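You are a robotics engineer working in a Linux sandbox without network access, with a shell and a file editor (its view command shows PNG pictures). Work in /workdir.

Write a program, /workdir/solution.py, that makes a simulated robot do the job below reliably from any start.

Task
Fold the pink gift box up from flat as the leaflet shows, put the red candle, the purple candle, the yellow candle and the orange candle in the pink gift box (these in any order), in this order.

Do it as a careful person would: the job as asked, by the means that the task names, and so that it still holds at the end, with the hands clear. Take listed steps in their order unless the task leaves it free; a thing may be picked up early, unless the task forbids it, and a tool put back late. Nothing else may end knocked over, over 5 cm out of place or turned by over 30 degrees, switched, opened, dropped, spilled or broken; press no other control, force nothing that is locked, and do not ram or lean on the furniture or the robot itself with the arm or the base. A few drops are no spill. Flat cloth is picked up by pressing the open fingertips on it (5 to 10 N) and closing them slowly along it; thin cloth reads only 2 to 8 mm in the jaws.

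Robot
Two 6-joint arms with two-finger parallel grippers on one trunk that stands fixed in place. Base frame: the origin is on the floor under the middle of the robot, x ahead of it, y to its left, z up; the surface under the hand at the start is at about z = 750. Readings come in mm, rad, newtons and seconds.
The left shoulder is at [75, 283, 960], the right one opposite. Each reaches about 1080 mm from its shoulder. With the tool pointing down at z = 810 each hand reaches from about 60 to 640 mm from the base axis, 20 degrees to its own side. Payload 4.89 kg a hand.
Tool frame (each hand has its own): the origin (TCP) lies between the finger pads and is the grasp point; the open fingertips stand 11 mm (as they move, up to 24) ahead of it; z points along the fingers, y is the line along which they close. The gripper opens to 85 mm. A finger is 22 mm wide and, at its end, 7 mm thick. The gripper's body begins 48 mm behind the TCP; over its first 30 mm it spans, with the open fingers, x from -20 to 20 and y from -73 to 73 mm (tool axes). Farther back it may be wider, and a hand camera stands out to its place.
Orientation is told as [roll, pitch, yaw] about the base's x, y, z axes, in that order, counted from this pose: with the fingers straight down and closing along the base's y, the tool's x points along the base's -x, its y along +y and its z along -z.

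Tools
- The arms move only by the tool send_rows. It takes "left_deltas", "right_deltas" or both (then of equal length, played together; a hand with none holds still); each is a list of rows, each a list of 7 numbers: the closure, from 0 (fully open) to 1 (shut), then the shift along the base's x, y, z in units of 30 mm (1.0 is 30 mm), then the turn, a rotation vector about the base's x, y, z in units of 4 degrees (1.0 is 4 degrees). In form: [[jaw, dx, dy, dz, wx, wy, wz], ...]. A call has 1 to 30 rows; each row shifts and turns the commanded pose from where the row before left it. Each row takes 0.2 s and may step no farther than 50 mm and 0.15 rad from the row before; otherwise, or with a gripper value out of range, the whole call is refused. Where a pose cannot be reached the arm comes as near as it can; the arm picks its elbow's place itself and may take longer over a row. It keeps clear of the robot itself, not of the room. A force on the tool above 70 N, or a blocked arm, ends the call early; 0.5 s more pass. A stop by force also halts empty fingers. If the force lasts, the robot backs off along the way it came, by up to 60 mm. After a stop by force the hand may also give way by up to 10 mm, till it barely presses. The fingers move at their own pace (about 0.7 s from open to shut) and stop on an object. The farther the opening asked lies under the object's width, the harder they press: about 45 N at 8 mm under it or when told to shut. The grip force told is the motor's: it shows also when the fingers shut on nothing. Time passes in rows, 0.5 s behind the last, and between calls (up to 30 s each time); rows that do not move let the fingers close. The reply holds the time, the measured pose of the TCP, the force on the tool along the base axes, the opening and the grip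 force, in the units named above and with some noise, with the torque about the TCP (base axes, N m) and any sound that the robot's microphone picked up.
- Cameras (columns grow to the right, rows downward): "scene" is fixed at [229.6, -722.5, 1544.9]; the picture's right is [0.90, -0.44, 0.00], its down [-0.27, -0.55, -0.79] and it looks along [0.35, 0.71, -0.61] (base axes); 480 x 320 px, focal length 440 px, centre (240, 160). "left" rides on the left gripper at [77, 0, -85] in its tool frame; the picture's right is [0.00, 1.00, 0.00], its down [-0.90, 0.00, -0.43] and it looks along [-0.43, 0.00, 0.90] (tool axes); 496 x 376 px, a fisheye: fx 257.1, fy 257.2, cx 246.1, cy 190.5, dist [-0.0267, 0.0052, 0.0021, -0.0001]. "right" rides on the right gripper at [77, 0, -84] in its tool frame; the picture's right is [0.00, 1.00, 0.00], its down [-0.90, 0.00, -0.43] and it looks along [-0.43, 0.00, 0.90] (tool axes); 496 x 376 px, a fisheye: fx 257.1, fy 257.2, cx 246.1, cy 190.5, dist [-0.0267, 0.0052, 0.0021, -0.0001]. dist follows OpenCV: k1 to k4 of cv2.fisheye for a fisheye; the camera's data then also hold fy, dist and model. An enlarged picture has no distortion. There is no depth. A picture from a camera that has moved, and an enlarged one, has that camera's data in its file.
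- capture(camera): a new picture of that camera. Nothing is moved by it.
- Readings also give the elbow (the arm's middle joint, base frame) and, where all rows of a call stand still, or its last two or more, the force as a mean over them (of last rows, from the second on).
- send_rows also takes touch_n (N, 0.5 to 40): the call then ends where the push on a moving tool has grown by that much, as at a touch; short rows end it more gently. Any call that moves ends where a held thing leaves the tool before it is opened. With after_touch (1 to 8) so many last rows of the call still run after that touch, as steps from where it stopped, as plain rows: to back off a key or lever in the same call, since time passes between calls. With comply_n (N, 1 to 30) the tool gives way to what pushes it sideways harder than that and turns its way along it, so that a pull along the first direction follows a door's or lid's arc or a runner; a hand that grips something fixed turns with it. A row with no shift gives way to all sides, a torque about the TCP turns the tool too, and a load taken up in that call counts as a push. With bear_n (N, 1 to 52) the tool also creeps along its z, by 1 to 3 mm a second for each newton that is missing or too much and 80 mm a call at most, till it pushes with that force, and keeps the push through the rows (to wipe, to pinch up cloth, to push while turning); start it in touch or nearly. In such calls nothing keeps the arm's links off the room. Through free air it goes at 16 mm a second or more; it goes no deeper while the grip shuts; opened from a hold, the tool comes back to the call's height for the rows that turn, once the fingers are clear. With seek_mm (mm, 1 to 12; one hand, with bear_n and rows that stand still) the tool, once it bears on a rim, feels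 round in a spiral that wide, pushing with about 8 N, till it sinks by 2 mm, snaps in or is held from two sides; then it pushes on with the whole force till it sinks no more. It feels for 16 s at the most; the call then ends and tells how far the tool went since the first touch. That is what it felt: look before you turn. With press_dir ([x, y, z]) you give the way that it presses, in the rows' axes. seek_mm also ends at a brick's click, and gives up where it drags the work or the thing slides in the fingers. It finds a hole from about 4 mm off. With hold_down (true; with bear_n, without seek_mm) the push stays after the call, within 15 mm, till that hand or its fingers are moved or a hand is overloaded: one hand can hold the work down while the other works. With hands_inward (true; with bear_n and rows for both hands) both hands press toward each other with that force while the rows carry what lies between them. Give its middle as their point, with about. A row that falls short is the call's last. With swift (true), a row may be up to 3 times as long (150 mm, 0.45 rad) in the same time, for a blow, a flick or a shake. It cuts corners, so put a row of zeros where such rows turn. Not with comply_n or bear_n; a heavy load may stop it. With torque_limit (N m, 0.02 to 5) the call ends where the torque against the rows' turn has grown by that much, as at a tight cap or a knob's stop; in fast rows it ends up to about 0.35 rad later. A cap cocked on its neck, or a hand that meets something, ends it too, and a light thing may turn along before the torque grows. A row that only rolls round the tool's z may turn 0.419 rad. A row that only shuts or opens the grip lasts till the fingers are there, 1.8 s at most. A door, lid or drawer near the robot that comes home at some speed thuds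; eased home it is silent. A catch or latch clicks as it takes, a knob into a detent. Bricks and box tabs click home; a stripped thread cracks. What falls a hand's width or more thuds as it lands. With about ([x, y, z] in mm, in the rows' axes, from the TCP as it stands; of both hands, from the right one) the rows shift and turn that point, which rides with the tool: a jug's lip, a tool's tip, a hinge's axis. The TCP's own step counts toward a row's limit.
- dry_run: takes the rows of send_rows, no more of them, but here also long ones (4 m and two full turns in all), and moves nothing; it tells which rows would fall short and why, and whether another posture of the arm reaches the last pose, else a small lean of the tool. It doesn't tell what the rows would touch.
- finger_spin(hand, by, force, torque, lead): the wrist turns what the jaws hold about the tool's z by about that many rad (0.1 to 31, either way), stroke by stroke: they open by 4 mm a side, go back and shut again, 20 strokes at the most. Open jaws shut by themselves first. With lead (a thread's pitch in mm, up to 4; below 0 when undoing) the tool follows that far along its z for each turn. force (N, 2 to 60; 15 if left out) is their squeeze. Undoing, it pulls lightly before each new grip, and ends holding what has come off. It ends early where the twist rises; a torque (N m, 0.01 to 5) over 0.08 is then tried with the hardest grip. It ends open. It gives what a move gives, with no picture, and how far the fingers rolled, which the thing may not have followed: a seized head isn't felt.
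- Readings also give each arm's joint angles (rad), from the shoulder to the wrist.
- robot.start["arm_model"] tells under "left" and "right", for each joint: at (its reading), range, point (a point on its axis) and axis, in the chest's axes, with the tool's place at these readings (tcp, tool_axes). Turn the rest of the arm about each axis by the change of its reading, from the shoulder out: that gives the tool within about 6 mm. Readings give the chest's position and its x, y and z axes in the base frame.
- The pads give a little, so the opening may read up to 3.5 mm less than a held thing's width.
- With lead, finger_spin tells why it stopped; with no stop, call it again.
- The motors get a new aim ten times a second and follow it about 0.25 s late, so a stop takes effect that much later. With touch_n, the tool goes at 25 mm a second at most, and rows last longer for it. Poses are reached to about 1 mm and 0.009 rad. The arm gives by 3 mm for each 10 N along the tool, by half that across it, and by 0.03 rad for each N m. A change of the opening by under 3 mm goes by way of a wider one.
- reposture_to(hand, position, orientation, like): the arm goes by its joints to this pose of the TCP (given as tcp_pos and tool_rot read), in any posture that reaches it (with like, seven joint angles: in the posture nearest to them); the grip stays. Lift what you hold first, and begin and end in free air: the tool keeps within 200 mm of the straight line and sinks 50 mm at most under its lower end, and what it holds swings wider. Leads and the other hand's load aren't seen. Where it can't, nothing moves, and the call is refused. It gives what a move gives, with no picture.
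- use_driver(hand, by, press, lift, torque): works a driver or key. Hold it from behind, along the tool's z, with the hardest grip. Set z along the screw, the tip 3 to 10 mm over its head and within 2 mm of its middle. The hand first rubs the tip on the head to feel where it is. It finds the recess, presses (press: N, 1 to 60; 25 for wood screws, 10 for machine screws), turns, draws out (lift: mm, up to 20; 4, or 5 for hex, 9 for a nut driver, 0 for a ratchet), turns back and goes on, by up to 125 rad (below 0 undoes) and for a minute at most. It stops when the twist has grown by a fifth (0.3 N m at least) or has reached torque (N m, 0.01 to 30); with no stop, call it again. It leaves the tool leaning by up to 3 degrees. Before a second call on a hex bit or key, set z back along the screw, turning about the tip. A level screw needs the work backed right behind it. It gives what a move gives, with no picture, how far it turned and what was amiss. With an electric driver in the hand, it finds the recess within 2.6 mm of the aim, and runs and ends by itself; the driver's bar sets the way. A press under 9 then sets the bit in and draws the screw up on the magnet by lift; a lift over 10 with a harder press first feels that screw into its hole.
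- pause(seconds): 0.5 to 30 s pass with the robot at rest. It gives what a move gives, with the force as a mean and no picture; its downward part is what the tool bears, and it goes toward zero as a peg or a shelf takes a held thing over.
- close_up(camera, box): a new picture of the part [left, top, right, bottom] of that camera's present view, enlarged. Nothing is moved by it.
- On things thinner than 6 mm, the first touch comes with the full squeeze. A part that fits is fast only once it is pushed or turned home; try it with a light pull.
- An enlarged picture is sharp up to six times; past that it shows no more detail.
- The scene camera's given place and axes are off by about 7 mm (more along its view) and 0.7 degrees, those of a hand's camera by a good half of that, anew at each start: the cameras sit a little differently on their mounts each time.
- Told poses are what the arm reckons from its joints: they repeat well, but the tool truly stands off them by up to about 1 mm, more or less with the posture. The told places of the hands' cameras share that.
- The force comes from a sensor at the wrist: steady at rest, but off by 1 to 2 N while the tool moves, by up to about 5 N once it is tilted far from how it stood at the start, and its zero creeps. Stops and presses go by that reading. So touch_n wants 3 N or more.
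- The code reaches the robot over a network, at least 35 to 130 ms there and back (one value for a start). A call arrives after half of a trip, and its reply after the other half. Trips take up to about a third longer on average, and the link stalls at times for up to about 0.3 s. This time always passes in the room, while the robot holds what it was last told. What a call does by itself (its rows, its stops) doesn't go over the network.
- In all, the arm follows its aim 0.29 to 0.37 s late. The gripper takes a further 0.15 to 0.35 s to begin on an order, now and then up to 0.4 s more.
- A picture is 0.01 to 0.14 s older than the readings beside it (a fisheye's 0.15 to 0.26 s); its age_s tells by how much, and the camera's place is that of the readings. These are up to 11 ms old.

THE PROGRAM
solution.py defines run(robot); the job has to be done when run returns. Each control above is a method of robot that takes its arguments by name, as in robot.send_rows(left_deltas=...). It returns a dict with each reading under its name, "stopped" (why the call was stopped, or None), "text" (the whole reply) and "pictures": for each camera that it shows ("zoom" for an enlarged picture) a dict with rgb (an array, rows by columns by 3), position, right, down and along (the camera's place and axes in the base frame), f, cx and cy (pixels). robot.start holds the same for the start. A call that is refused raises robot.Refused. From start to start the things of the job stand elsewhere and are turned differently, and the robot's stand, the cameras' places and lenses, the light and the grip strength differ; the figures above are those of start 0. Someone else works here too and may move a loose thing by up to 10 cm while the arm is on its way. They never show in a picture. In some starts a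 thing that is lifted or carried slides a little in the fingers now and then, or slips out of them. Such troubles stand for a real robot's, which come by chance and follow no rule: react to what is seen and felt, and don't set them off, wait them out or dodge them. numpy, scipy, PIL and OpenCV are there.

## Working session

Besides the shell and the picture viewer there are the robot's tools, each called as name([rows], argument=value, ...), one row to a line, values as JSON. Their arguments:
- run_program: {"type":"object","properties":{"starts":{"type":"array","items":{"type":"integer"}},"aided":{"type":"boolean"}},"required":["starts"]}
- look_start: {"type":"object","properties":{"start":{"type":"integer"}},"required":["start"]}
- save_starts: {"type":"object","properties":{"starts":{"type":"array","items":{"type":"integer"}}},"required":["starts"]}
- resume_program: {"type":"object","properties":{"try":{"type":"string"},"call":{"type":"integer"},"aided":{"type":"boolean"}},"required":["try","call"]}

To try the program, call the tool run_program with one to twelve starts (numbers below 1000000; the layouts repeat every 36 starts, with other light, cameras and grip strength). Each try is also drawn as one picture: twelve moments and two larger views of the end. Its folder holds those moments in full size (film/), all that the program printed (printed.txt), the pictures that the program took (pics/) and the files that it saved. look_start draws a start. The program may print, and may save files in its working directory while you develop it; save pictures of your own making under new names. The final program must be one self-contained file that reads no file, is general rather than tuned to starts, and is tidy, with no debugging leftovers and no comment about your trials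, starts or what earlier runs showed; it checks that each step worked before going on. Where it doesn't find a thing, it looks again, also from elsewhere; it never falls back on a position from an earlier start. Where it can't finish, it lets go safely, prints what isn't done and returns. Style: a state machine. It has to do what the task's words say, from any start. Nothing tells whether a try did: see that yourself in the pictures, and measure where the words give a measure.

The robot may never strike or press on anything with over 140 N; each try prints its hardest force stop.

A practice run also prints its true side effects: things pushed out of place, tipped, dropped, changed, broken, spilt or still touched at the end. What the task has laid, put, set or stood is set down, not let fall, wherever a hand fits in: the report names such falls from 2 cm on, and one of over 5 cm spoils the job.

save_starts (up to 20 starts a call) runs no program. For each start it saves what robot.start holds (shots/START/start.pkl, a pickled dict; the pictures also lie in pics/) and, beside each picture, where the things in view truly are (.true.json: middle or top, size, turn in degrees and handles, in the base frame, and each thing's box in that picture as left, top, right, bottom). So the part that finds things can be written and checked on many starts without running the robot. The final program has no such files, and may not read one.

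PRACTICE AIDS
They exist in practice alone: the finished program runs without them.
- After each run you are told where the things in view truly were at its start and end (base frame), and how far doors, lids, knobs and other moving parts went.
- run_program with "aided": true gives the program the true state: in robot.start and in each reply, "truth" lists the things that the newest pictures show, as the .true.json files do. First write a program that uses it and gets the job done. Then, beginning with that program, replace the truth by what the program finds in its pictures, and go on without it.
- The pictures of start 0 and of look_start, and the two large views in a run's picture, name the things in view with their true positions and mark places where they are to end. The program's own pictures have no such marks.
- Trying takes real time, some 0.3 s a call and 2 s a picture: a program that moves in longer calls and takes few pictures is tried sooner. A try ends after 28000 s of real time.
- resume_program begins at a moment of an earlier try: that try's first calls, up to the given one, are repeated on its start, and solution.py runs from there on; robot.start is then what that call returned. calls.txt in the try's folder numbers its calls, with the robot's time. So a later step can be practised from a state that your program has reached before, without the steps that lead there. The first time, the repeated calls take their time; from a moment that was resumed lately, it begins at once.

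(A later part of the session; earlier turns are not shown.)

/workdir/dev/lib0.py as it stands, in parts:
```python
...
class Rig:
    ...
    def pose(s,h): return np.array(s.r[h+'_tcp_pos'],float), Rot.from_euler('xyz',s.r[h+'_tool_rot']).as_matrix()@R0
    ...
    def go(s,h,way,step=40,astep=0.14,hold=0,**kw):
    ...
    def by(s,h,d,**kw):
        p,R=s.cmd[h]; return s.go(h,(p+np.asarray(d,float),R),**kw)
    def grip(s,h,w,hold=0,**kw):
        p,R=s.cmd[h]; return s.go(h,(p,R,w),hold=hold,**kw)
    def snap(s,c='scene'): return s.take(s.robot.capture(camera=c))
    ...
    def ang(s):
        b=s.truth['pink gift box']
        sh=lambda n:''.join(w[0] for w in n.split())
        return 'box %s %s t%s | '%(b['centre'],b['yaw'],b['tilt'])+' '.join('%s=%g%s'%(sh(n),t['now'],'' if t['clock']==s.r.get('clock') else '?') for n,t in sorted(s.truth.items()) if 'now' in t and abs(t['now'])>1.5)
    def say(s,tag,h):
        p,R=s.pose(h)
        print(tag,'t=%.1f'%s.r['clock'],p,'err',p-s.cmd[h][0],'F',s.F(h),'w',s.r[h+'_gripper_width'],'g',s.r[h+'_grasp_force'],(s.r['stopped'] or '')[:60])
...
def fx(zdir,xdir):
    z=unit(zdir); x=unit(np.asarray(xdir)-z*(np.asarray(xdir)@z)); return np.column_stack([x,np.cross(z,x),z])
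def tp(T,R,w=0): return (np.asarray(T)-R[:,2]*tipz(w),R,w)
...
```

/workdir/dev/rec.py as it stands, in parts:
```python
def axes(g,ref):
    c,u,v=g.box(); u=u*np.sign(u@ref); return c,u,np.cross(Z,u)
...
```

View /tmp/a.png

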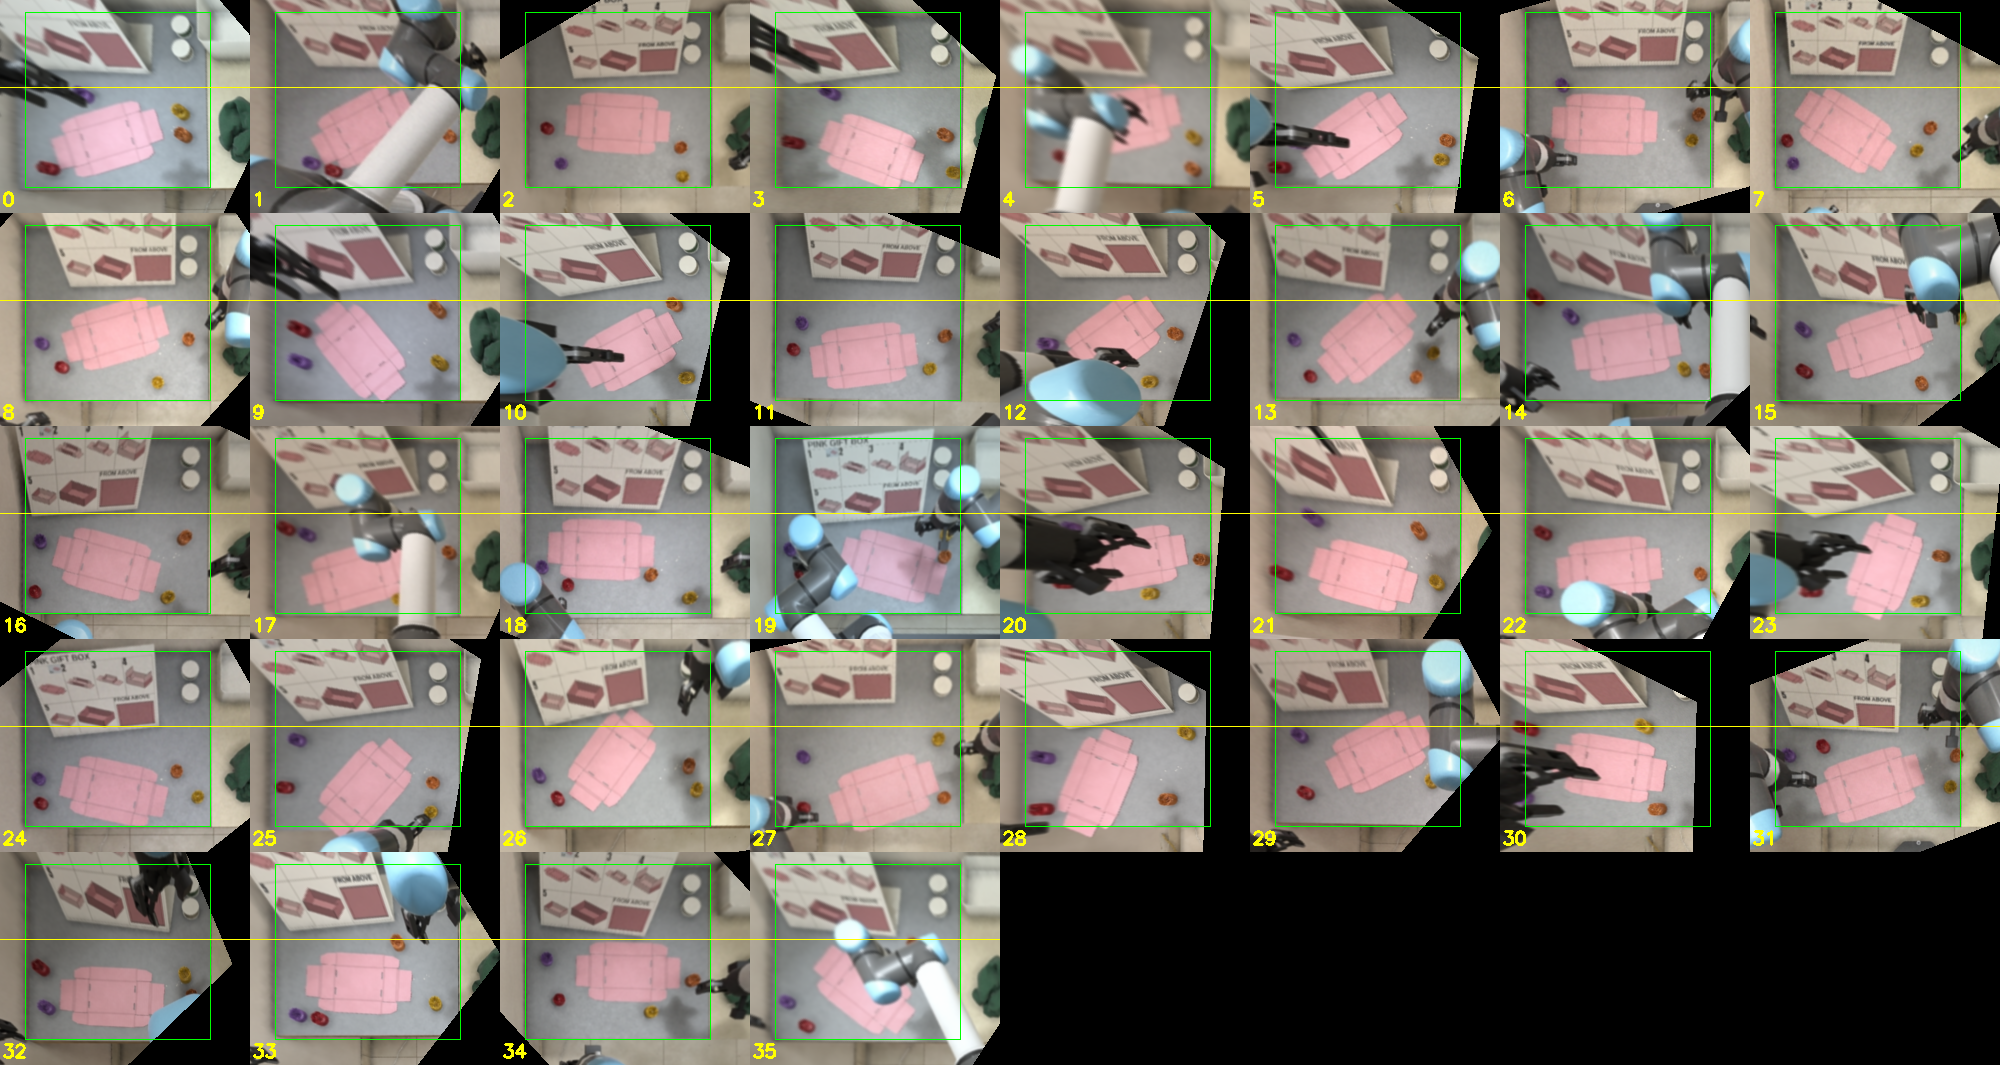

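```bash
cd /workdir; cat > dev/e21.py <<'EOF'
def run(robot):
    import time
    g=Rig(robot); h='left'; H='right'; ref=np.array([0,1.,0]); c,u,v=axes(g,ref); R=fx(-Z,[-1,0,0]); t0=time.time()
    N=[15,25,35][int(c[0])%3]; sp=[6,12][int(c[1])%2]
    q=np.array(g.truth['orange candle']['centre'])
    g.go(H,tp([q[0],q[1],900],R,85),hold=1); g.snap('right'); q2=np.array(g.truth['orange candle']['centre']); print('candle',q,q2); q=q2
    g.go(H,tp([q[0],q[1],755],R,70),step=25); g.grip(H,0); g.say('grip',H)
    g.by(H,60*Z,step=20,hold=2); g.say('up',H); g.snap('right'); print(g.truth['orange candle']['centre'])
    g.by(H,[0,-40,0],step=20); g.by(H,[0,40,0],step=20); g.snap('right'); print(g.truth['orange candle']['centre'])
    g.by(H,-60*Z,step=20); g.say('down',H); g.grip(H,70); g.by(H,200*Z)
    T=c+[40,0,2.8]
    g.go(h,tp(T+150*Z,R)); g.snap('left'); print('box',c,axes(g,ref)[0]); g.go(h,tp(T+4*Z,R),step=25,hold=2); g.cmd[h]=g.pose(h)
    g.by(h,-(4+N/3.3)*Z,step=3,hold=2); g.say('press',h)
    g.by(h,[-100,0,0],step=sp); g.say('dragged N%d sp%d'%(N,sp),h); g.by(h,150*Z); g.snap('left'); print('moved',axes(g,ref)[0]-c,g.ang(),'real',time.time()-t0)
EOF
cat dev/lib0.py dev/rec.py dev/rec2.py dev/rec3.py dev/e21.py > solution.py
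```

```text
(no output)
```

run_program(starts=[6,34,16,15], aided=true)

```text
start 6: the program ran to its end; ended at 25 s after 19 calls; force stops 0; side effects: none; picture: runs/037_start6/film.png
truly, at the start (base frame, mm): pink gift box middle [598.0, 263.0, 751.0], turned -92.0 degrees; red candle middle [516.0, 489.0, 769.0], turned 12.0 degrees; pink gift box inside top [602.0, 263.0, 753.0], turned -92.0 degrees; purple candle middle [749.0, 429.0, 769.0], turned -78.0 degrees; yellow candle middle [533.0, -81.0, 769.0], turned 114.0 degrees; orange candle middle [635.0, -108.0, 769.0], turned 7.0 degrees; pink gift box left front ear middle [511.0, 391.0, 751.0], turned to 0.0 degrees (shut 90.0, open 0.0); pink gift box front wall middle [505.0, 267.0, 751.0], turned to 0.0 degrees (shut 90.0, open 0.0); pink gift box right inner wall middle [591.0, 79.0, 751.0], turned to 0.0 degrees (shut 90.0, open 0.0); pink gift box right wall top middle [592.0, 109.0, 751.0], turned to 0.0 degrees (shut 90.0, open 0.0); pink gift box left outer wall middle [603.0, 388.0, 751.0], turned to 0.0 degrees (shut 90.0, open 0.0); pink gift box left wall top middle [604.0, 418.0, 751.0], turned to 0.0 degrees (shut 90.0, open 0.0); pink gift box left inner wall middle [606.0, 447.0, 751.0], turned to 0.0 degrees (shut 90.0, open 0.0); pink gift box right outer wall middle [593.0, 139.0, 751.0], turned to 0.0 degrees (shut 90.0, open 0.0); green t-shirt middle [559.0, -324.0, 781.0], its own corners (two of the hem, then the upper outer ends) [[531.0, -358.0, 752.0], [542.0, -300.0, 751.0], [527.0, -238.0, 751.0], [596.0, -372.0, 751.0]], the middle of its top edge [579.0, -260.0, 769.0], 20% lying open; pink gift box right back ear middle [685.0, 135.0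, 751.0], turned to 0.0 degrees (shut 90.0, open 0.0)
truly, at the end (base frame, mm): pink gift box middle [542.0, 261.0, 751.0], turned -96.0 degrees; red candle middle [506.0, 500.0, 769.0], turned 4.0 degrees; pink gift box inside top [546.0, 261.0, 753.0], turned -96.0 degrees; purple candle middle [749.0, 429.0, 769.0], turned -78.0 degrees; yellow candle middle [533.0, -81.0, 769.0], turned 114.0 degrees; orange candle middle [634.0, -107.0, 769.0], turned 7.0 degrees; pink gift box front wall middle [449.0, 271.0, 752.0], turned to 0.0 degrees (shut 90.0, open 0.0); pink gift box back wall middle [634.0, 252.0, 752.0], turned to 0.1 degrees (shut 90.0, open 0.0); pink gift box left outer wall middle [555.0, 386.0, 752.0], turned to 0.3 degrees (shut 90.0, open 0.0); pink gift box right outer wall middle [529.0, 137.0, 752.0], turned to 0.2 degrees (shut 90.0, open 0.0); pink gift box left front ear middle [463.0, 395.0, 752.0], turned to 0.0 degrees (shut 90.0, open 0.0); pink gift box left wall top middle [558.0, 415.0, 752.0], turned to 0.3 degrees (shut 90.0, open 0.0); pink gift box right front ear middle [437.0, 147.0, 752.0], turned to 0.0 degrees (shut 90.0, open 0.0); pink gift box left back ear middle [646.0, 376.0, 752.0], turned to 0.0 degrees (shut 90.0, open 0.0); pink gift box right wall top middle [525.0, 107.0, 752.0], turned to -0.0 degrees (shut 90.0, open 0.0); pink gift box right back ear middle [620.0, 128.0, 752.0], turned to 0.0 degrees (shut 90.0, open 0.0)
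truly, parts that move: pink gift box left front ear turns from 90 (shut) to 0 (open) degrees: 0 at the start, 0 to 0 on the way, 0 at the end; pink gift box front wall turns from 90 (shut) to 0 (open) degrees: 0 at the start, 0 to 0 on the way, 0 at the end; pink gift box right inner wall turns from 90 (shut) to 0 (open) degrees: 0 at the start, 0 to 0 on the way, 0 at the end; pink gift box right wall top turns from 90 (shut) to 0 (open) degrees: 0 at the start, 0 to 0 on the way, -0 at the end; pink gift box left outer wall turns from 90 (shut) to 0 (open) degrees: 0 at the start, 0 to 0.3 on the way, 0.3 at the end; pink gift box left wall top turns from 90 (shut) to 0 (open) degrees: 0 at the start, 0 to 0.3 on the way, 0.3 at the end; pink gift box left inner wall turns from 90 (shut) to 0 (open) degrees: 0 at the start, 0 to 0 on the way, 0 at the end; pink gift box right outer wall turns from 90 (shut) to 0 (open) degrees: 0 at the start, 0 to 0.2 on the way, 0.2 at the end
candle [ 635. -108.  769.] [ 635. -108.  769.]
grip t=5.4 [ 634.8 -107.8  771.6] err [-0.2  0.2  0.2] F [-0.3  0.4 -0.2] w 47.6 g 27.7 
up t=7.1 [ 634.9 -107.7  830.9] err [-0.1  0.3 -0.5] F [-0.7  0.9 -1. ] w 47.6 g 27.3 
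[635.0, -107.0, 829.0]
[634.0, -107.0, 829.0]
down t=10.9 [ 635.1 -107.7  771.6] err [0.1 0.3 0.2] F [-1.5  0.1  3.5] w 47.6 g 28.0 
box [598. 263. 750.] [598. 263. 750.]
press t=20.6 [638.6 262.7 776.6] err [0.  0.2 7.2] F [-4.8  0.5 16.3] w 0.0 g 17.8 
dragged N25 sp12 t=23.3 [542.5 263.  776.6] err [3.9 0.5 7.2] F [ 6.4  0.2 13.8] w 0.0 g 18.0 
moved [-56.  -2.   0.] box [542.0, 261.0, 751.0] -96.0 t0 |  real 47.050342321395874

start 34: the program ran to its end; ended at 31 s after 19 calls; force stops 0; side effects: none; picture: runs/037_start34/film.png
truly, at the start (base frame, mm): pink gift box middle [769.0, 160.0, 751.0], turned 89.0 degrees; red candle middle [654.0, 438.0, 769.0], turned 165.0 degrees; pink gift box inside top [765.0, 160.0, 753.0], turned 89.0 degrees; purple candle middle [816.0, 487.0, 769.0], turned -125.0 degrees; yellow candle middle [605.0, 73.0, 769.0], turned 20.0 degrees; orange candle middle [731.0, -93.0, 769.0], turned -37.0 degrees; pink gift box left back ear middle [674.0, 38.0, 751.0], turned to 0.0 degrees (shut 90.0, open 0.0); pink gift box left inner wall middle [765.0, -24.0, 751.0], turned to 0.0 degrees (shut 90.0, open 0.0); pink gift box left wall top middle [765.0, 5.0, 751.0], turned to 0.0 degrees (shut 90.0, open 0.0); pink gift box left outer wall middle [766.0, 35.0, 751.0], turned to 0.0 degrees (shut 90.0, open 0.0); pink gift box back wall middle [676.0, 162.0, 751.0], turned to 0.0 degrees (shut 90.0, open 0.0); pink gift box left front ear middle [858.0, 33.0, 751.0], turned to 0.0 degrees (shut 90.0, open 0.0); green t-shirt middle [709.0, -324.0, 781.0], its own corners (two of the hem, then the upper outer ends) [[681.0, -358.0, 752.0], [692.0, -300.0, 751.0], [677.0, -238.0, 751.0], [746.0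, -372.0, 751.0]], the middle of its top edge [729.0, -260.0, 769.0], 20% lying open; pink gift box front wall middle [862.0, 158.0, 751.0], turned to 0.0 degrees (shut 90.0, open 0.0); pink gift box right back ear middle [680.0, 286.0, 751.0], turned to 0.0 degrees (shut 90.0, open 0.0); pink gift box right outer wall middle [772.0, 285.0, 751.0], turned to 0.0 degrees (shut 90.0, open 0.0)
truly, at the end (base frame, mm): pink gift box middle [718.0, 159.0, 751.0], turned 92.0 degrees; red candle middle [654.0, 438.0, 769.0], turned 165.0 degrees; pink gift box inside top [714.0, 159.0, 753.0], turned 92.0 degrees; purple candle middle [816.0, 487.0, 769.0], turned -125.0 degrees; yellow candle middle [577.0, 72.0, 769.0], turned 13.0 degrees; orange candle middle [785.0, -107.0, 769.0], turned -36.0 degrees; pink gift box back wall middle [625.0, 156.0, 752.0], turned to 0.1 degrees (shut 90.0, open 0.0); pink gift box front wall middle [811.0, 161.0, 752.0], turned to 0.0 degrees (shut 90.0, open 0.0); pink gift box right outer wall middle [715.0, 284.0, 752.0], turned to 0.1 degrees (shut 90.0, open 0.0); pink gift box left outer wall middle [721.0, 34.0, 752.0], turned to 0.0 degrees (shut 90.0, open 0.0); pink gift box right back ear middle [623.0, 281.0, 752.0], turned to 0.0 degrees (shut 90.0, open 0.0); pink gift box left back ear middle [630.0, 32.0, 752.0], turned to 0.0 degrees (shut 90.0, open 0.0); pink gift box right wall top middle [714.0, 314.0, 752.0], turned to 0.0 degrees (shut 90.0, open 0.0); pink gift box left wall top middle [722.0, 4.0, 752.0], turned to -0.0 degrees (shut 90.0, open 0.0); pink gift box left inner wall middle [723.0, -25.0, 752.0], turned to -0.0 degrees (shut 90.0, open 0.0); pink gift box right front ear middle [806.0, 286.0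, 752.0], turned to 0.0 degrees (shut 90.0, open 0.0)
truly, parts that move: pink gift box left back ear turns from 90 (shut) to 0 (open) degrees: 0 at the start, 0 to 0 on the way, 0 at the end; pink gift box left inner wall turns from 90 (shut) to 0 (open) degrees: 0 at the start, 0 to 0 on the way, -0 at the end; pink gift box left wall top turns from 90 (shut) to 0 (open) degrees: 0 at the start, 0 to 0 on the way, -0 at the end; pink gift box left outer wall turns from 90 (shut) to 0 (open) degrees: 0 at the start, 0 to 0 on the way, 0 at the end; pink gift box back wall turns from 90 (shut) to 0 (open) degrees: 0 at the start, 0 to 0.1 on the way, 0.1 at the end; pink gift box left front ear turns from 90 (shut) to 0 (open) degrees: 0 at the start, 0 to 0 on the way, 0 at the end; pink gift box front wall turns from 90 (shut) to 0 (open) degrees: 0 at the start, 0 to 0 on the way, 0 at the end; pink gift box right back ear turns from 90 (shut) to 0 (open) degrees: 0 at the start, 0 to 0 on the way, 0 at the end
candle [731. -93. 769.] [731. -93. 769.]
grip t=5.8 [731.7 -93.2 773.5] err [ 0.7 -0.2  2.1] F [-0.6 -0.6  4.8] w 0.0 g 22.2 
up t=7.6 [731.1 -93.2 831.6] err [ 0.1 -0.2  0.2] F [-0.4 -0.6 -0.4] w 0.0 g 22.2 
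[785.0, -107.0, 769.0]
[785.0, -107.0, 769.0]
down t=11.7 [731.2 -93.  773.4] err [0.2 0.  2. ] F [-0.8 -0.2  4.1] w 0.0 g 22.7 
box [769. 160. 750.] [769. 160. 750.]
press t=23.8 [809.5 160.2 776.7] err [0.  0.  6.6] F [-3.7  1.8 11.7] w 0.0 g 18.1 
dragged N25 sp6 t=28.0 [712.3 160.5 776.8] err [2.8 0.3 6.7] F [ 5.1  0.5 12.3] w 0.0 g 18.3 
moved [-51.  -1.   0.] box [718.0, 159.0, 751.0] 92.0 t0 |  real 55.01816940307617

start 16: the program ran to its end; ended at 26 s after 19 calls; force stops 0; side effects: none; picture: runs/037_start16/film.png
truly, at the start (base frame, mm): pink gift box middle [694.0, 287.0, 751.0], turned 75.0 degrees; red candle middle [578.0, 568.0, 769.0], turned -18.0 degrees; pink gift box inside top [690.0, 288.0, 753.0], turned 75.0 degrees; purple candle middle [775.0, 550.0, 769.0], turned -4.0 degrees; yellow candle middle [562.0, 48.0, 769.0], turned -29.0 degrees; orange candle middle [796.0, -17.0, 769.0], turned 137.0 degrees; pink gift box left inner wall middle [647.0, 109.0, 751.0], turned to 0.0 degrees (shut 90.0, open 0.0); pink gift box left wall top middle [655.0, 137.0, 751.0], turned to 0.0 degrees (shut 90.0, open 0.0); pink gift box left back ear middle [573.0, 190.0, 751.0], turned to 0.0 degrees (shut 90.0, open 0.0); pink gift box left outer wall middle [662.0, 166.0, 751.0], turned to 0.0 degrees (shut 90.0, open 0.0); pink gift box back wall middle [603.0, 311.0, 751.0], turned to 0.0 degrees (shut 90.0, open 0.0); pink gift box right back ear middle [636.0, 431.0, 751.0], turned to 0.0 degrees (shut 90.0, open 0.0); pink gift box left front ear middle [751.0, 144.0, 751.0], turned to 0.0 degrees (shut 90.0, open 0.0); green t-shirt middle [709.0, -274.0, 781.0], its own corners (two of the hem, then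 the upper outer ends) [[681.0, -308.0, 752.0], [692.0, -250.0, 751.0], [677.0, -188.0, 751.0], [746.0, -322.0, 751.0]], the middle of its top edge [729.0, -210.0, 769.0], 20% lying open; pink gift box right outer wall middle [725.0, 408.0, 751.0], turned to 0.0 degrees (shut 90.0, open 0.0)
truly, at the end (base frame, mm): pink gift box middle [627.0, 288.0, 751.0], turned 76.0 degrees; red candle middle [578.0, 568.0, 769.0], turned -18.0 degrees; pink gift box inside top [623.0, 289.0, 753.0], turned 76.0 degrees; purple candle middle [775.0, 550.0, 769.0], turned -4.0 degrees; yellow candle middle [562.0, 48.0, 769.0], turned -29.0 degrees; orange candle middle [796.0, -17.0, 769.0], turned 137.0 degrees; pink gift box front wall middle [717.0, 265.0, 752.0], turned to 0.0 degrees (shut 90.0, open 0.0); pink gift box back wall middle [537.0, 311.0, 752.0], turned to 0.0 degrees (shut 90.0, open 0.0); pink gift box right outer wall middle [658.0, 409.0, 752.0], turned to 0.1 degrees (shut 90.0, open 0.0); pink gift box left outer wall middle [596.0, 167.0, 752.0], turned to 0.1 degrees (shut 90.0, open 0.0); pink gift box right front ear middle [747.0, 386.0, 752.0], turned to 0.0 degrees (shut 90.0, open 0.0); pink gift box left front ear middle [685.0, 145.0, 752.0], turned to 0.0 degrees (shut 90.0, open 0.0); pink gift box right wall top middle [665.0, 438.0, 752.0], turned to -0.0 degrees (shut 90.0, open 0.0); pink gift box left wall top middle [589.0, 138.0, 752.0], turned to -0.0 degrees (shut 90.0, open 0.0); pink gift box right back ear middle [569.0, 431.0, 752.0], turned to 0.0 degrees (shut 90.0, open 0.0); pink gift box left back ear middle [507.0, 190.0, 752.0], turned to 0.0 degrees (shut 90.0, open 0.0)
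truly, parts that move: pink gift box left inner wall turns from 90 (shut) to 0 (open) degrees: 0 at the start, 0 to 0 on the way, 0 at the end; pink gift box left wall top turns from 90 (shut) to 0 (open) degrees: 0 at the start, 0 to 0 on the way, -0 at the end; pink gift box left back ear turns from 90 (shut) to 0 (open) degrees: 0 at the start, 0 to 0 on the way, 0 at the end; pink gift box left outer wall turns from 90 (shut) to 0 (open) degrees: 0 at the start, 0 to 0.1 on the way, 0.1 at the end; pink gift box back wall turns from 90 (shut) to 0 (open) degrees: 0 at the start, 0 to 0 on the way, 0 at the end; pink gift box right back ear turns from 90 (shut) to 0 (open) degrees: 0 at the start, 0 to 0 on the way, 0 at the end; pink gift box left front ear turns from 90 (shut) to 0 (open) degrees: 0 at the start, 0 to 0 on the way, 0 at the end; pink gift box right outer wall turns from 90 (shut) to 0 (open) degrees: 0 at the start, 0 to 0.1 on the way, 0.1 at the end
candle [796. -17. 769.] [796. -17. 769.]
grip t=6.2 [796.1 -17.2 771.2] err [ 0.1 -0.2 -0.2] F [-0.1 -0.1  0.9] w 48.0 g 38.7 
up t=7.9 [796.2 -16.9 831. ] err [ 0.2  0.1 -0.4] F [ 0.5  0.3 -0.6] w 48.0 g 38.5 
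[796.0, -17.0, 829.0]
[796.0, -16.0, 829.0]
down t=11.5 [795.9 -17.3 771.3] err [-0.1 -0.3 -0.1] F [-0.8  0.2  1.4] w 48.0 g 38.3 
box [694. 287. 750.] [694. 287. 750.]
press t=21.8 [733.8 287.5 777.4] err [ 0.1 -0.1  7.4] F [-4.6  1.1 17.6] w 0.0 g 28.6 
dragged N25 sp12 t=24.3 [637.3 287.6 777.4] err [3.6 0.  7.4] F [ 6.6 -0.1 15.2] w 0.0 g 29.1 
moved [-67.   1.   0.] box [627.0, 288.0, 751.0] 76.0 t0 |  real 47.259265422821045

start 15: the program ran to its end; ended at 28 s after 19 calls; force stops 0; side effects: none; picture: runs/037_start15/film.png
truly, at the start (base frame, mm): pink gift box middle [694.0, 160.0, 751.0], turned 108.0 degrees; red candle middle [565.0, 456.0, 769.0], turned 149.0 degrees; pink gift box inside top [690.0, 159.0, 753.0], turned 108.0 degrees; purple candle middle [733.0, 462.0, 769.0], turned -145.0 degrees; yellow candle middle [782.0, -169.0, 769.0], turned -103.0 degrees; orange candle middle [516.0, -15.0, 769.0], turned 79.0 degrees; pink gift box left back ear middle [646.0, 13.0, 751.0], turned to 0.0 degrees (shut 90.0, open 0.0); green t-shirt middle [659.0, -324.0, 781.0], its own corners (two of the hem, then the upper outer ends) [[631.0, -358.0, 752.0], [642.0, -300.0, 751.0], [627.0, -238.0, 751.0], [696.0, -372.0, 751.0]], the middle of its top edge [679.0, -260.0, 769.0], 20% lying open; pink gift box left inner wall middle [752.0, -14.0, 751.0], turned to 0.0 degrees (shut 90.0, open 0.0); pink gift box right inner wall middle [635.0, 335.0, 751.0], turned to 0.0 degrees (shut 90.0, open 0.0); pink gift box left wall top middle [743.0, 13.0, 751.0], turned to 0.0 degrees (shut 90.0, open 0.0); pink gift box right back ear middle [567.0, 249.0, 751.0], turned to 0.0 degrees (shut 90.0, open 0.0); pink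 gift box right wall top middle [645.0, 307.0, 751.0], turned to 0.0 degrees (shut 90.0, open 0.0); pink gift box left outer wall middle [733.0, 42.0, 751.0], turned to 0.0 degrees (shut 90.0, open 0.0); pink gift box right outer wall middle [654.0, 279.0, 751.0], turned to 0.0 degrees (shut 90.0, open 0.0); pink gift box back wall middle [605.0, 131.0, 751.0], turned to 0.0 degrees (shut 90.0, open 0.0)
truly, at the end (base frame, mm): pink gift box middle [635.0, 158.0, 751.0], turned 108.0 degrees; red candle middle [565.0, 456.0, 769.0], turned 149.0 degrees; pink gift box inside top [631.0, 157.0, 753.0], turned 108.0 degrees; purple candle middle [733.0, 462.0, 769.0], turned -145.0 degrees; yellow candle middle [782.0, -169.0, 769.0], turned -103.0 degrees; orange candle middle [516.0, -14.0, 769.0], turned 79.0 degrees; pink gift box back wall middle [547.0, 129.0, 752.0], turned to 0.2 degrees (shut 90.0, open 0.0); pink gift box front wall middle [724.0, 188.0, 752.0], turned to 0.1 degrees (shut 90.0, open 0.0); pink gift box right outer wall middle [596.0, 277.0, 752.0], turned to 0.1 degrees (shut 90.0, open 0.0); pink gift box left outer wall middle [675.0, 40.0, 752.0], turned to 0.0 degrees (shut 90.0, open 0.0); pink gift box right back ear middle [509.0, 248.0, 752.0], turned to 0.0 degrees (shut 90.0, open 0.0); pink gift box right wall top middle [586.0, 305.0, 752.0], turned to -0.0 degrees (shut 90.0, open 0.0); pink gift box right front ear middle [683.0, 305.0, 752.0], turned to 0.0 degrees (shut 90.0, open 0.0); pink gift box left back ear middle [587.0, 11.0, 752.0], turned to 0.0 degrees (shut 90.0, open 0.0); pink gift box left front ear middle [762.0, 69.0, 752.0], turned to 0.0 degrees (shut 90.0, open 0.0); pink gift box left wall top middle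 [684.0, 11.0, 752.0], turned to -0.0 degrees (shut 90.0, open 0.0)
truly, parts that move: pink gift box left back ear turns from 90 (shut) to 0 (open) degrees: 0 at the start, 0 to 0 on the way, 0 at the end; pink gift box left inner wall turns from 90 (shut) to 0 (open) degrees: 0 at the start, 0 to 0 on the way, -0 at the end; pink gift box right inner wall turns from 90 (shut) to 0 (open) degrees: 0 at the start, 0 to 0 on the way, 0 at the end; pink gift box left wall top turns from 90 (shut) to 0 (open) degrees: 0 at the start, 0 to 0 on the way, -0 at the end; pink gift box right back ear turns from 90 (shut) to 0 (open) degrees: 0 at the start, 0 to 0 on the way, 0 at the end; pink gift box right wall top turns from 90 (shut) to 0 (open) degrees: 0 at the start, 0 to 0 on the way, -0 at the end; pink gift box left outer wall turns from 90 (shut) to 0 (open) degrees: 0 at the start, 0 to 0 on the way, 0 at the end; pink gift box right outer wall turns from 90 (shut) to 0 (open) degrees: 0 at the start, 0 to 0.1 on the way, 0.1 at the end
candle [516. -15. 769.] [516. -15. 769.]
grip t=6.0 [515.9 -14.5 771.6] err [-0.1  0.5  0.2] F [-0.5 -0.4  3.2] w 47.2 g 31.5 
up t=7.7 [515.5 -14.7 831.5] err [-0.5  0.3  0.1] F [ 0.   0.5 -0.3] w 47.2 g 31.7 
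[516.0, -15.0, 830.0]
[516.0, -14.0, 829.0]
down t=11.2 [515.9 -14.2 771.6] err [-0.1  0.8  0.2] F [ 0.  -0.1  2.1] w 47.2 g 31.3 
box [694. 160. 750.] [694. 160. 750.]
press t=22.7 [734.1 159.9 776.9] err [0.1 0.1 6.7] F [-3.6  0.9 14.9] w 0.0 g 22.2 
dragged N25 sp6 t=26.8 [637.8 160.5 776.6] err [3.8 0.7 6.4] F [ 7.   1.1 12.6] w 0.0 g 21.7 
moved [-59.  -2.   0.] box [635.0, 158.0, 751.0] 108.0 t0 |  real 54.076496601104736
```

```bash
cd /workdir; ls -ld --time-style=full-iso runs/03[7-9]* runs/04*
```

```text
drwxr-xr-x 4 agent agent 4096 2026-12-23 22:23:26.628598260 +0000 runs/037_start15
drwxr-xr-x 4 agent agent 4096 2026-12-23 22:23:19.180598594 +0000 runs/037_start16
drwxr-xr-x 4 agent agent 4096 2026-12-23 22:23:16.692598706 +0000 runs/037_start34
drwxr-xr-x 4 agent agent 4096 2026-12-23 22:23:19.884598563 +0000 runs/037_start6ls: cannot access 'runs/04*': No such file or directory
```

```bash
cd /workdir; ls; ls dev src; cat src/a_base.py; cat dev/lib0.py
```

```text
dev
pics
runs
shots
solution.py
src
start0
dev:
data.py
desks.pkl
e1.py
e10.py
e11.py
e12.py
e13.py
e14.py
e15.py
e16.py
e17.py
e18.py
e19.py
e2.py
e20.py
e21.py
e3.py
e4.py
e5.py
e6.py
e7.py
e8.py
e9.py
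lib0.py
mont.py
pr.sh
rec.py
rec2.py
rec3.py
top.py

src:
a_base.py
"""Fold the pink gift box from flat and put the four candles into it.

One hand pins the box to the table while the other folds it.  Lengths are in
mm, angles in degrees, forces in N.  The box frame has u along the long walls,
v across them and z up from the table.
"""
import itertools

import cv2
import numpy as np
from scipy.optimize import least_squares
from scipy.spatial.transform import Rotation

TABLE = 750.0
X, Y, Z = np.eye(3)
HANDS = ("left", "right")

# The blank, measured between the middles of its creases.
CARD = 2.8
HALF_U, HALF_V = 98.3, 66.5
WALL = 53.4
EAR_U, EAR = 95.0, 60.0
STRIP, INNER = 6.8, 51.4
FLAP = 111.2

CANDLE_R, CANDLE_H = 24.0, 39.0
DESK_WIDTH = 740.0


# ------------------------------------------------------------------ geometry

def cos(deg):
    return np.cos(np.radians(deg))


def sin(deg):
    return np.sin(np.radians(deg))


def unit(a):
    return np.asarray(a, float) / np.linalg.norm(a)


def heading(deg):
    """The level unit vector at this angle from x."""
    return np.array([cos(deg), sin(deg), 0.0])


def bearing(a):
    return float(np.degrees(np.arctan2(a[1], a[0])))


def wrap(deg, period=360.0):
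    return (deg + period / 2) % period - period / 2


def turn(axis, deg):
    return Rotation.from_rotvec(unit(axis) * np.radians(deg)).as_matrix()


def turn_between(start, end):
    """The rotation vector (degrees, base axes) from one orientation to another."""
    return np.degrees(Rotation.from_matrix(end @ start.T).as_rotvec())


def tool_axes(camera_side, lean=0.0, toward=X):
    """Fingers down and the camera on one side; then the hand leans over."""
    upright = np.column_stack([camera_side, np.cross(-Z, camera_side), -Z])
    return turn(np.cross(Z, toward), lean) @ upright if lean else upright


class Frame:
    """A level frame whose origin lies on the table."""

    def __init__(self, x, y, yaw):
        self.origin = np.array([x, y, TABLE])
        self.yaw = float(yaw)
        self.u, self.v = heading(yaw), heading(yaw + 90)
        self.axes = np.column_stack([self.u, self.v, Z])

    def at(self, u, v, z=0.0):
        return self.origin + u * self.u + v * self.v + z * Z

    def out(self, local):
        return self.origin + np.asarray(local) @ self.axes.T

    def into(self, points):
        return (np.asarray(points) - self.origin) @ self.axes

    def moved(self, du=0.0, dv=0.0, dyaw=0.0):
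        return Frame(*self.at(du, dv)[:2], self.yaw + dyaw)

    def __repr__(self):
        return "(%.1f, %.1f, %.1f deg)" % (*self.origin[:2], wrap(self.yaw))

import numpy as np, time
from scipy.spatial.transform import Rotation as Rot
np.set_printoptions(precision=1, suppress=True, linewidth=200)
R0=np.diag([-1.,1.,-1.])
Z=np.array([0,0,1.])
def rv(v): return Rot.from_rotvec(np.asarray(v,float)).as_matrix()
def rd(axis,deg): return rv(np.asarray(axis,float)/np.linalg.norm(axis)*np.radians(deg))
def logR(R): return Rot.from_matrix(R).as_rotvec()
def tipz(w): return 11+np.sqrt(57.5**2-(37-(85.3-w)/2)**2)-44
class Rig:
    def __init__(s,robot):
        s.robot=robot; s.r=robot.start; s.cmd={}; s.jaw={}; s.truth={}
        s.take(s.r)
        for h in ('left','right'):
            s.cmd[h]=s.pose(h); s.jaw[h]=max(0,1-s.r[h+'_gripper_width']/85.) if s.r[h+'_grasp_force']<3 else 1.
    def take(s,r):
        if 'left_tcp_pos' in r: s.r=r
        for k,v in r.items():
            if ('sound' in k or 'hear' in k or 'micro' in k) and v: print('      SOUND',k,v)
        for l in (r.get('text') or '').split('\n'):
            if 'click' in l or 'thud' in l: print('      >>',l[:200])
        if getattr(s,'verb',0) and 'left_tcp_pos' in r: print('      t',r['clock'],'L',s.F('left'),'R',s.F('right'),s.pose('right')[0],r.get('right_still pressing with'),r.get('stopped'))
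        elif r.get('stopped'): print('      STOP t',r['clock'],r['stopped'])
        for t in r.get('truth') or []: s.truth[t['name'].replace('pink gift box ','')]=dict(t,clock=r.get('clock'))
        return r
    def pose(s,h): return np.array(s.r[h+'_tcp_pos'],float), Rot.from_euler('xyz',s.r[h+'_tool_rot']).as_matrix()@R0
    def F(s,h): return np.array(s.r[h+'_ft_force'])
    def rows(s,h,way,step,astep):
        p,R=s.cmd[h]; j=s.jaw[h]; out=[]
        for w in way:
            q,Q=w[0],w[1]; j2=j if len(w)<3 or w[2] is None else max(0,min(1,1-w[2]/85.))
            d=np.asarray(q)-p; a=logR(Q@R.T)
            n=int(max(1,np.ceil(np.linalg.norm(d)/step),np.ceil(np.linalg.norm(a)/astep)))
            for i in range(n): out.append([float(j2),*(d/n/30),*(np.degrees(a)/n/4)])
            p,R,j=np.asarray(q,float),Q,j2
        return [[float(x) for x in r] for r in out],(p,R),j
    def go(s,h,way,step=40,astep=0.14,hold=0,**kw):
        if isinstance(way,tuple): way=[way]
        rows,end,j=s.rows(h,way,step,astep)
        rows+= [[j,0,0,0,0,0,0]]*hold
        s.jaw[h]=j
        for i in range(0,len(rows),30):
            r=s.take(s.robot.send_rows(**{h+'_deltas':rows[i:i+30]},**kw))
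            if r['stopped']: 
                s.cmd[h]=s.pose(h); return r
        s.cmd[h]=end if not ('bear_n' in kw or 'comply_n' in kw) else s.pose(h)
        return r
    def by(s,h,d,**kw):
        p,R=s.cmd[h]; return s.go(h,(p+np.asarray(d,float),R),**kw)
    def grip(s,h,w,hold=0,**kw):
        p,R=s.cmd[h]; return s.go(h,(p,R,w),hold=hold,**kw)
    def snap(s,c='scene'): return s.take(s.robot.capture(camera=c))
    def zoom(s,c,pt,size,pic):
        d=np.asarray(pt)-pic['position']; x,y,z=d@pic['right'],d@pic['down'],d@pic['along']
        if pic.get('model')=='fisheye':
            rr=np.hypot(x,y); th=np.arctan2(rr,z); k=th/rr; u,v=pic['cx']+pic['f']*k*x,pic['cy']+pic['f']*k*y
        else: u,v=pic['cx']+pic['f']*x/z,pic['cy']+pic['f']*y/z
        hw=pic['f']*size/np.linalg.norm(d)/2; H,W=pic['rgb'].shape[:2]
        return s.take(s.robot.close_up(camera=c,box=[int(max(0,u-hw)),int(max(0,v-hw*.67)),int(min(W,u+hw)),int(min(H,v+hw*.67))]))
    def box(s):
        b=s.truth['pink gift box']; a=np.radians(b['yaw']); u=np.array([np.cos(a),np.sin(a),0])
        return np.array([*b['centre'][:2],750.]),u,np.cross(Z,u)
    def ang(s):
        b=s.truth['pink gift box']
        sh=lambda n:''.join(w[0] for w in n.split())
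        return 'box %s %s t%s | '%(b['centre'],b['yaw'],b['tilt'])+' '.join('%s=%g%s'%(sh(n),t['now'],'' if t['clock']==s.r.get('clock') else '?') for n,t in sorted(s.truth.items()) if 'now' in t and abs(t['now'])>1.5)
    def say(s,tag,h):
        p,R=s.pose(h)
        print(tag,'t=%.1f'%s.r['clock'],p,'err',p-s.cmd[h][0],'F',s.F(h),'w',s.r[h+'_gripper_width'],'g',s.r[h+'_grasp_force'],(s.r['stopped'] or '')[:60])
def frame(zdir,ydir):
    z=np.asarray(zdir,float); z=z/np.linalg.norm(z); y=np.asarray(ydir,float); y=y-z*(y@z); y/=np.linalg.norm(y)
    return np.column_stack([np.cross(y,z),y,z])
def unit(a): a=np.asarray(a,float); return a/np.linalg.norm(a)
def fx(zdir,xdir):
    z=unit(zdir); x=unit(np.asarray(xdir)-z*(np.asarray(xdir)@z)); return np.column_stack([x,np.cross(z,x),z])
def tp(T,R,w=0): return (np.asarray(T)-R[:,2]*tipz(w),R,w)
def tilt(d,deg): return rd(np.cross(Z,d),deg)
def sync(g,h):
    g.take(g.robot.send_rows(**{h+'_deltas':[[float(g.jaw[h]),0,0,0,0,0,0]]})); g.cmd[h]=g.pose(h)
def cs(a): return np.cos(np.radians(a)),np.sin(np.radians(a))
def st(g,h,tag):
    print(tag,'F',g.F(h),(g.r['stopped'] or '')[:70],g.ang())
    if 'limit' in (g.r['stopped'] or ''): raise SystemExit
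    for l in g.r['text'].split('\n'):
        if 'click' in l or 'sound' in l or 'hear' in l or 'short' in l: print('   >>',l)
def hold(g,H,T,d,leandeg,N):
    R=tilt(d,leandeg)@fx(-Z,-d)
    T=T+(2.8+11*cs(leandeg)[1])*Z
    g.go(H,tp(T+80*Z,R)); g.go(H,tp(T+4*Z,R),step=15,hold=1)
    g.grip(H,0,hold=6,bear_n=N,hold_down=True,press_dir=[0,0,-1]); g.say('hold',H)
```

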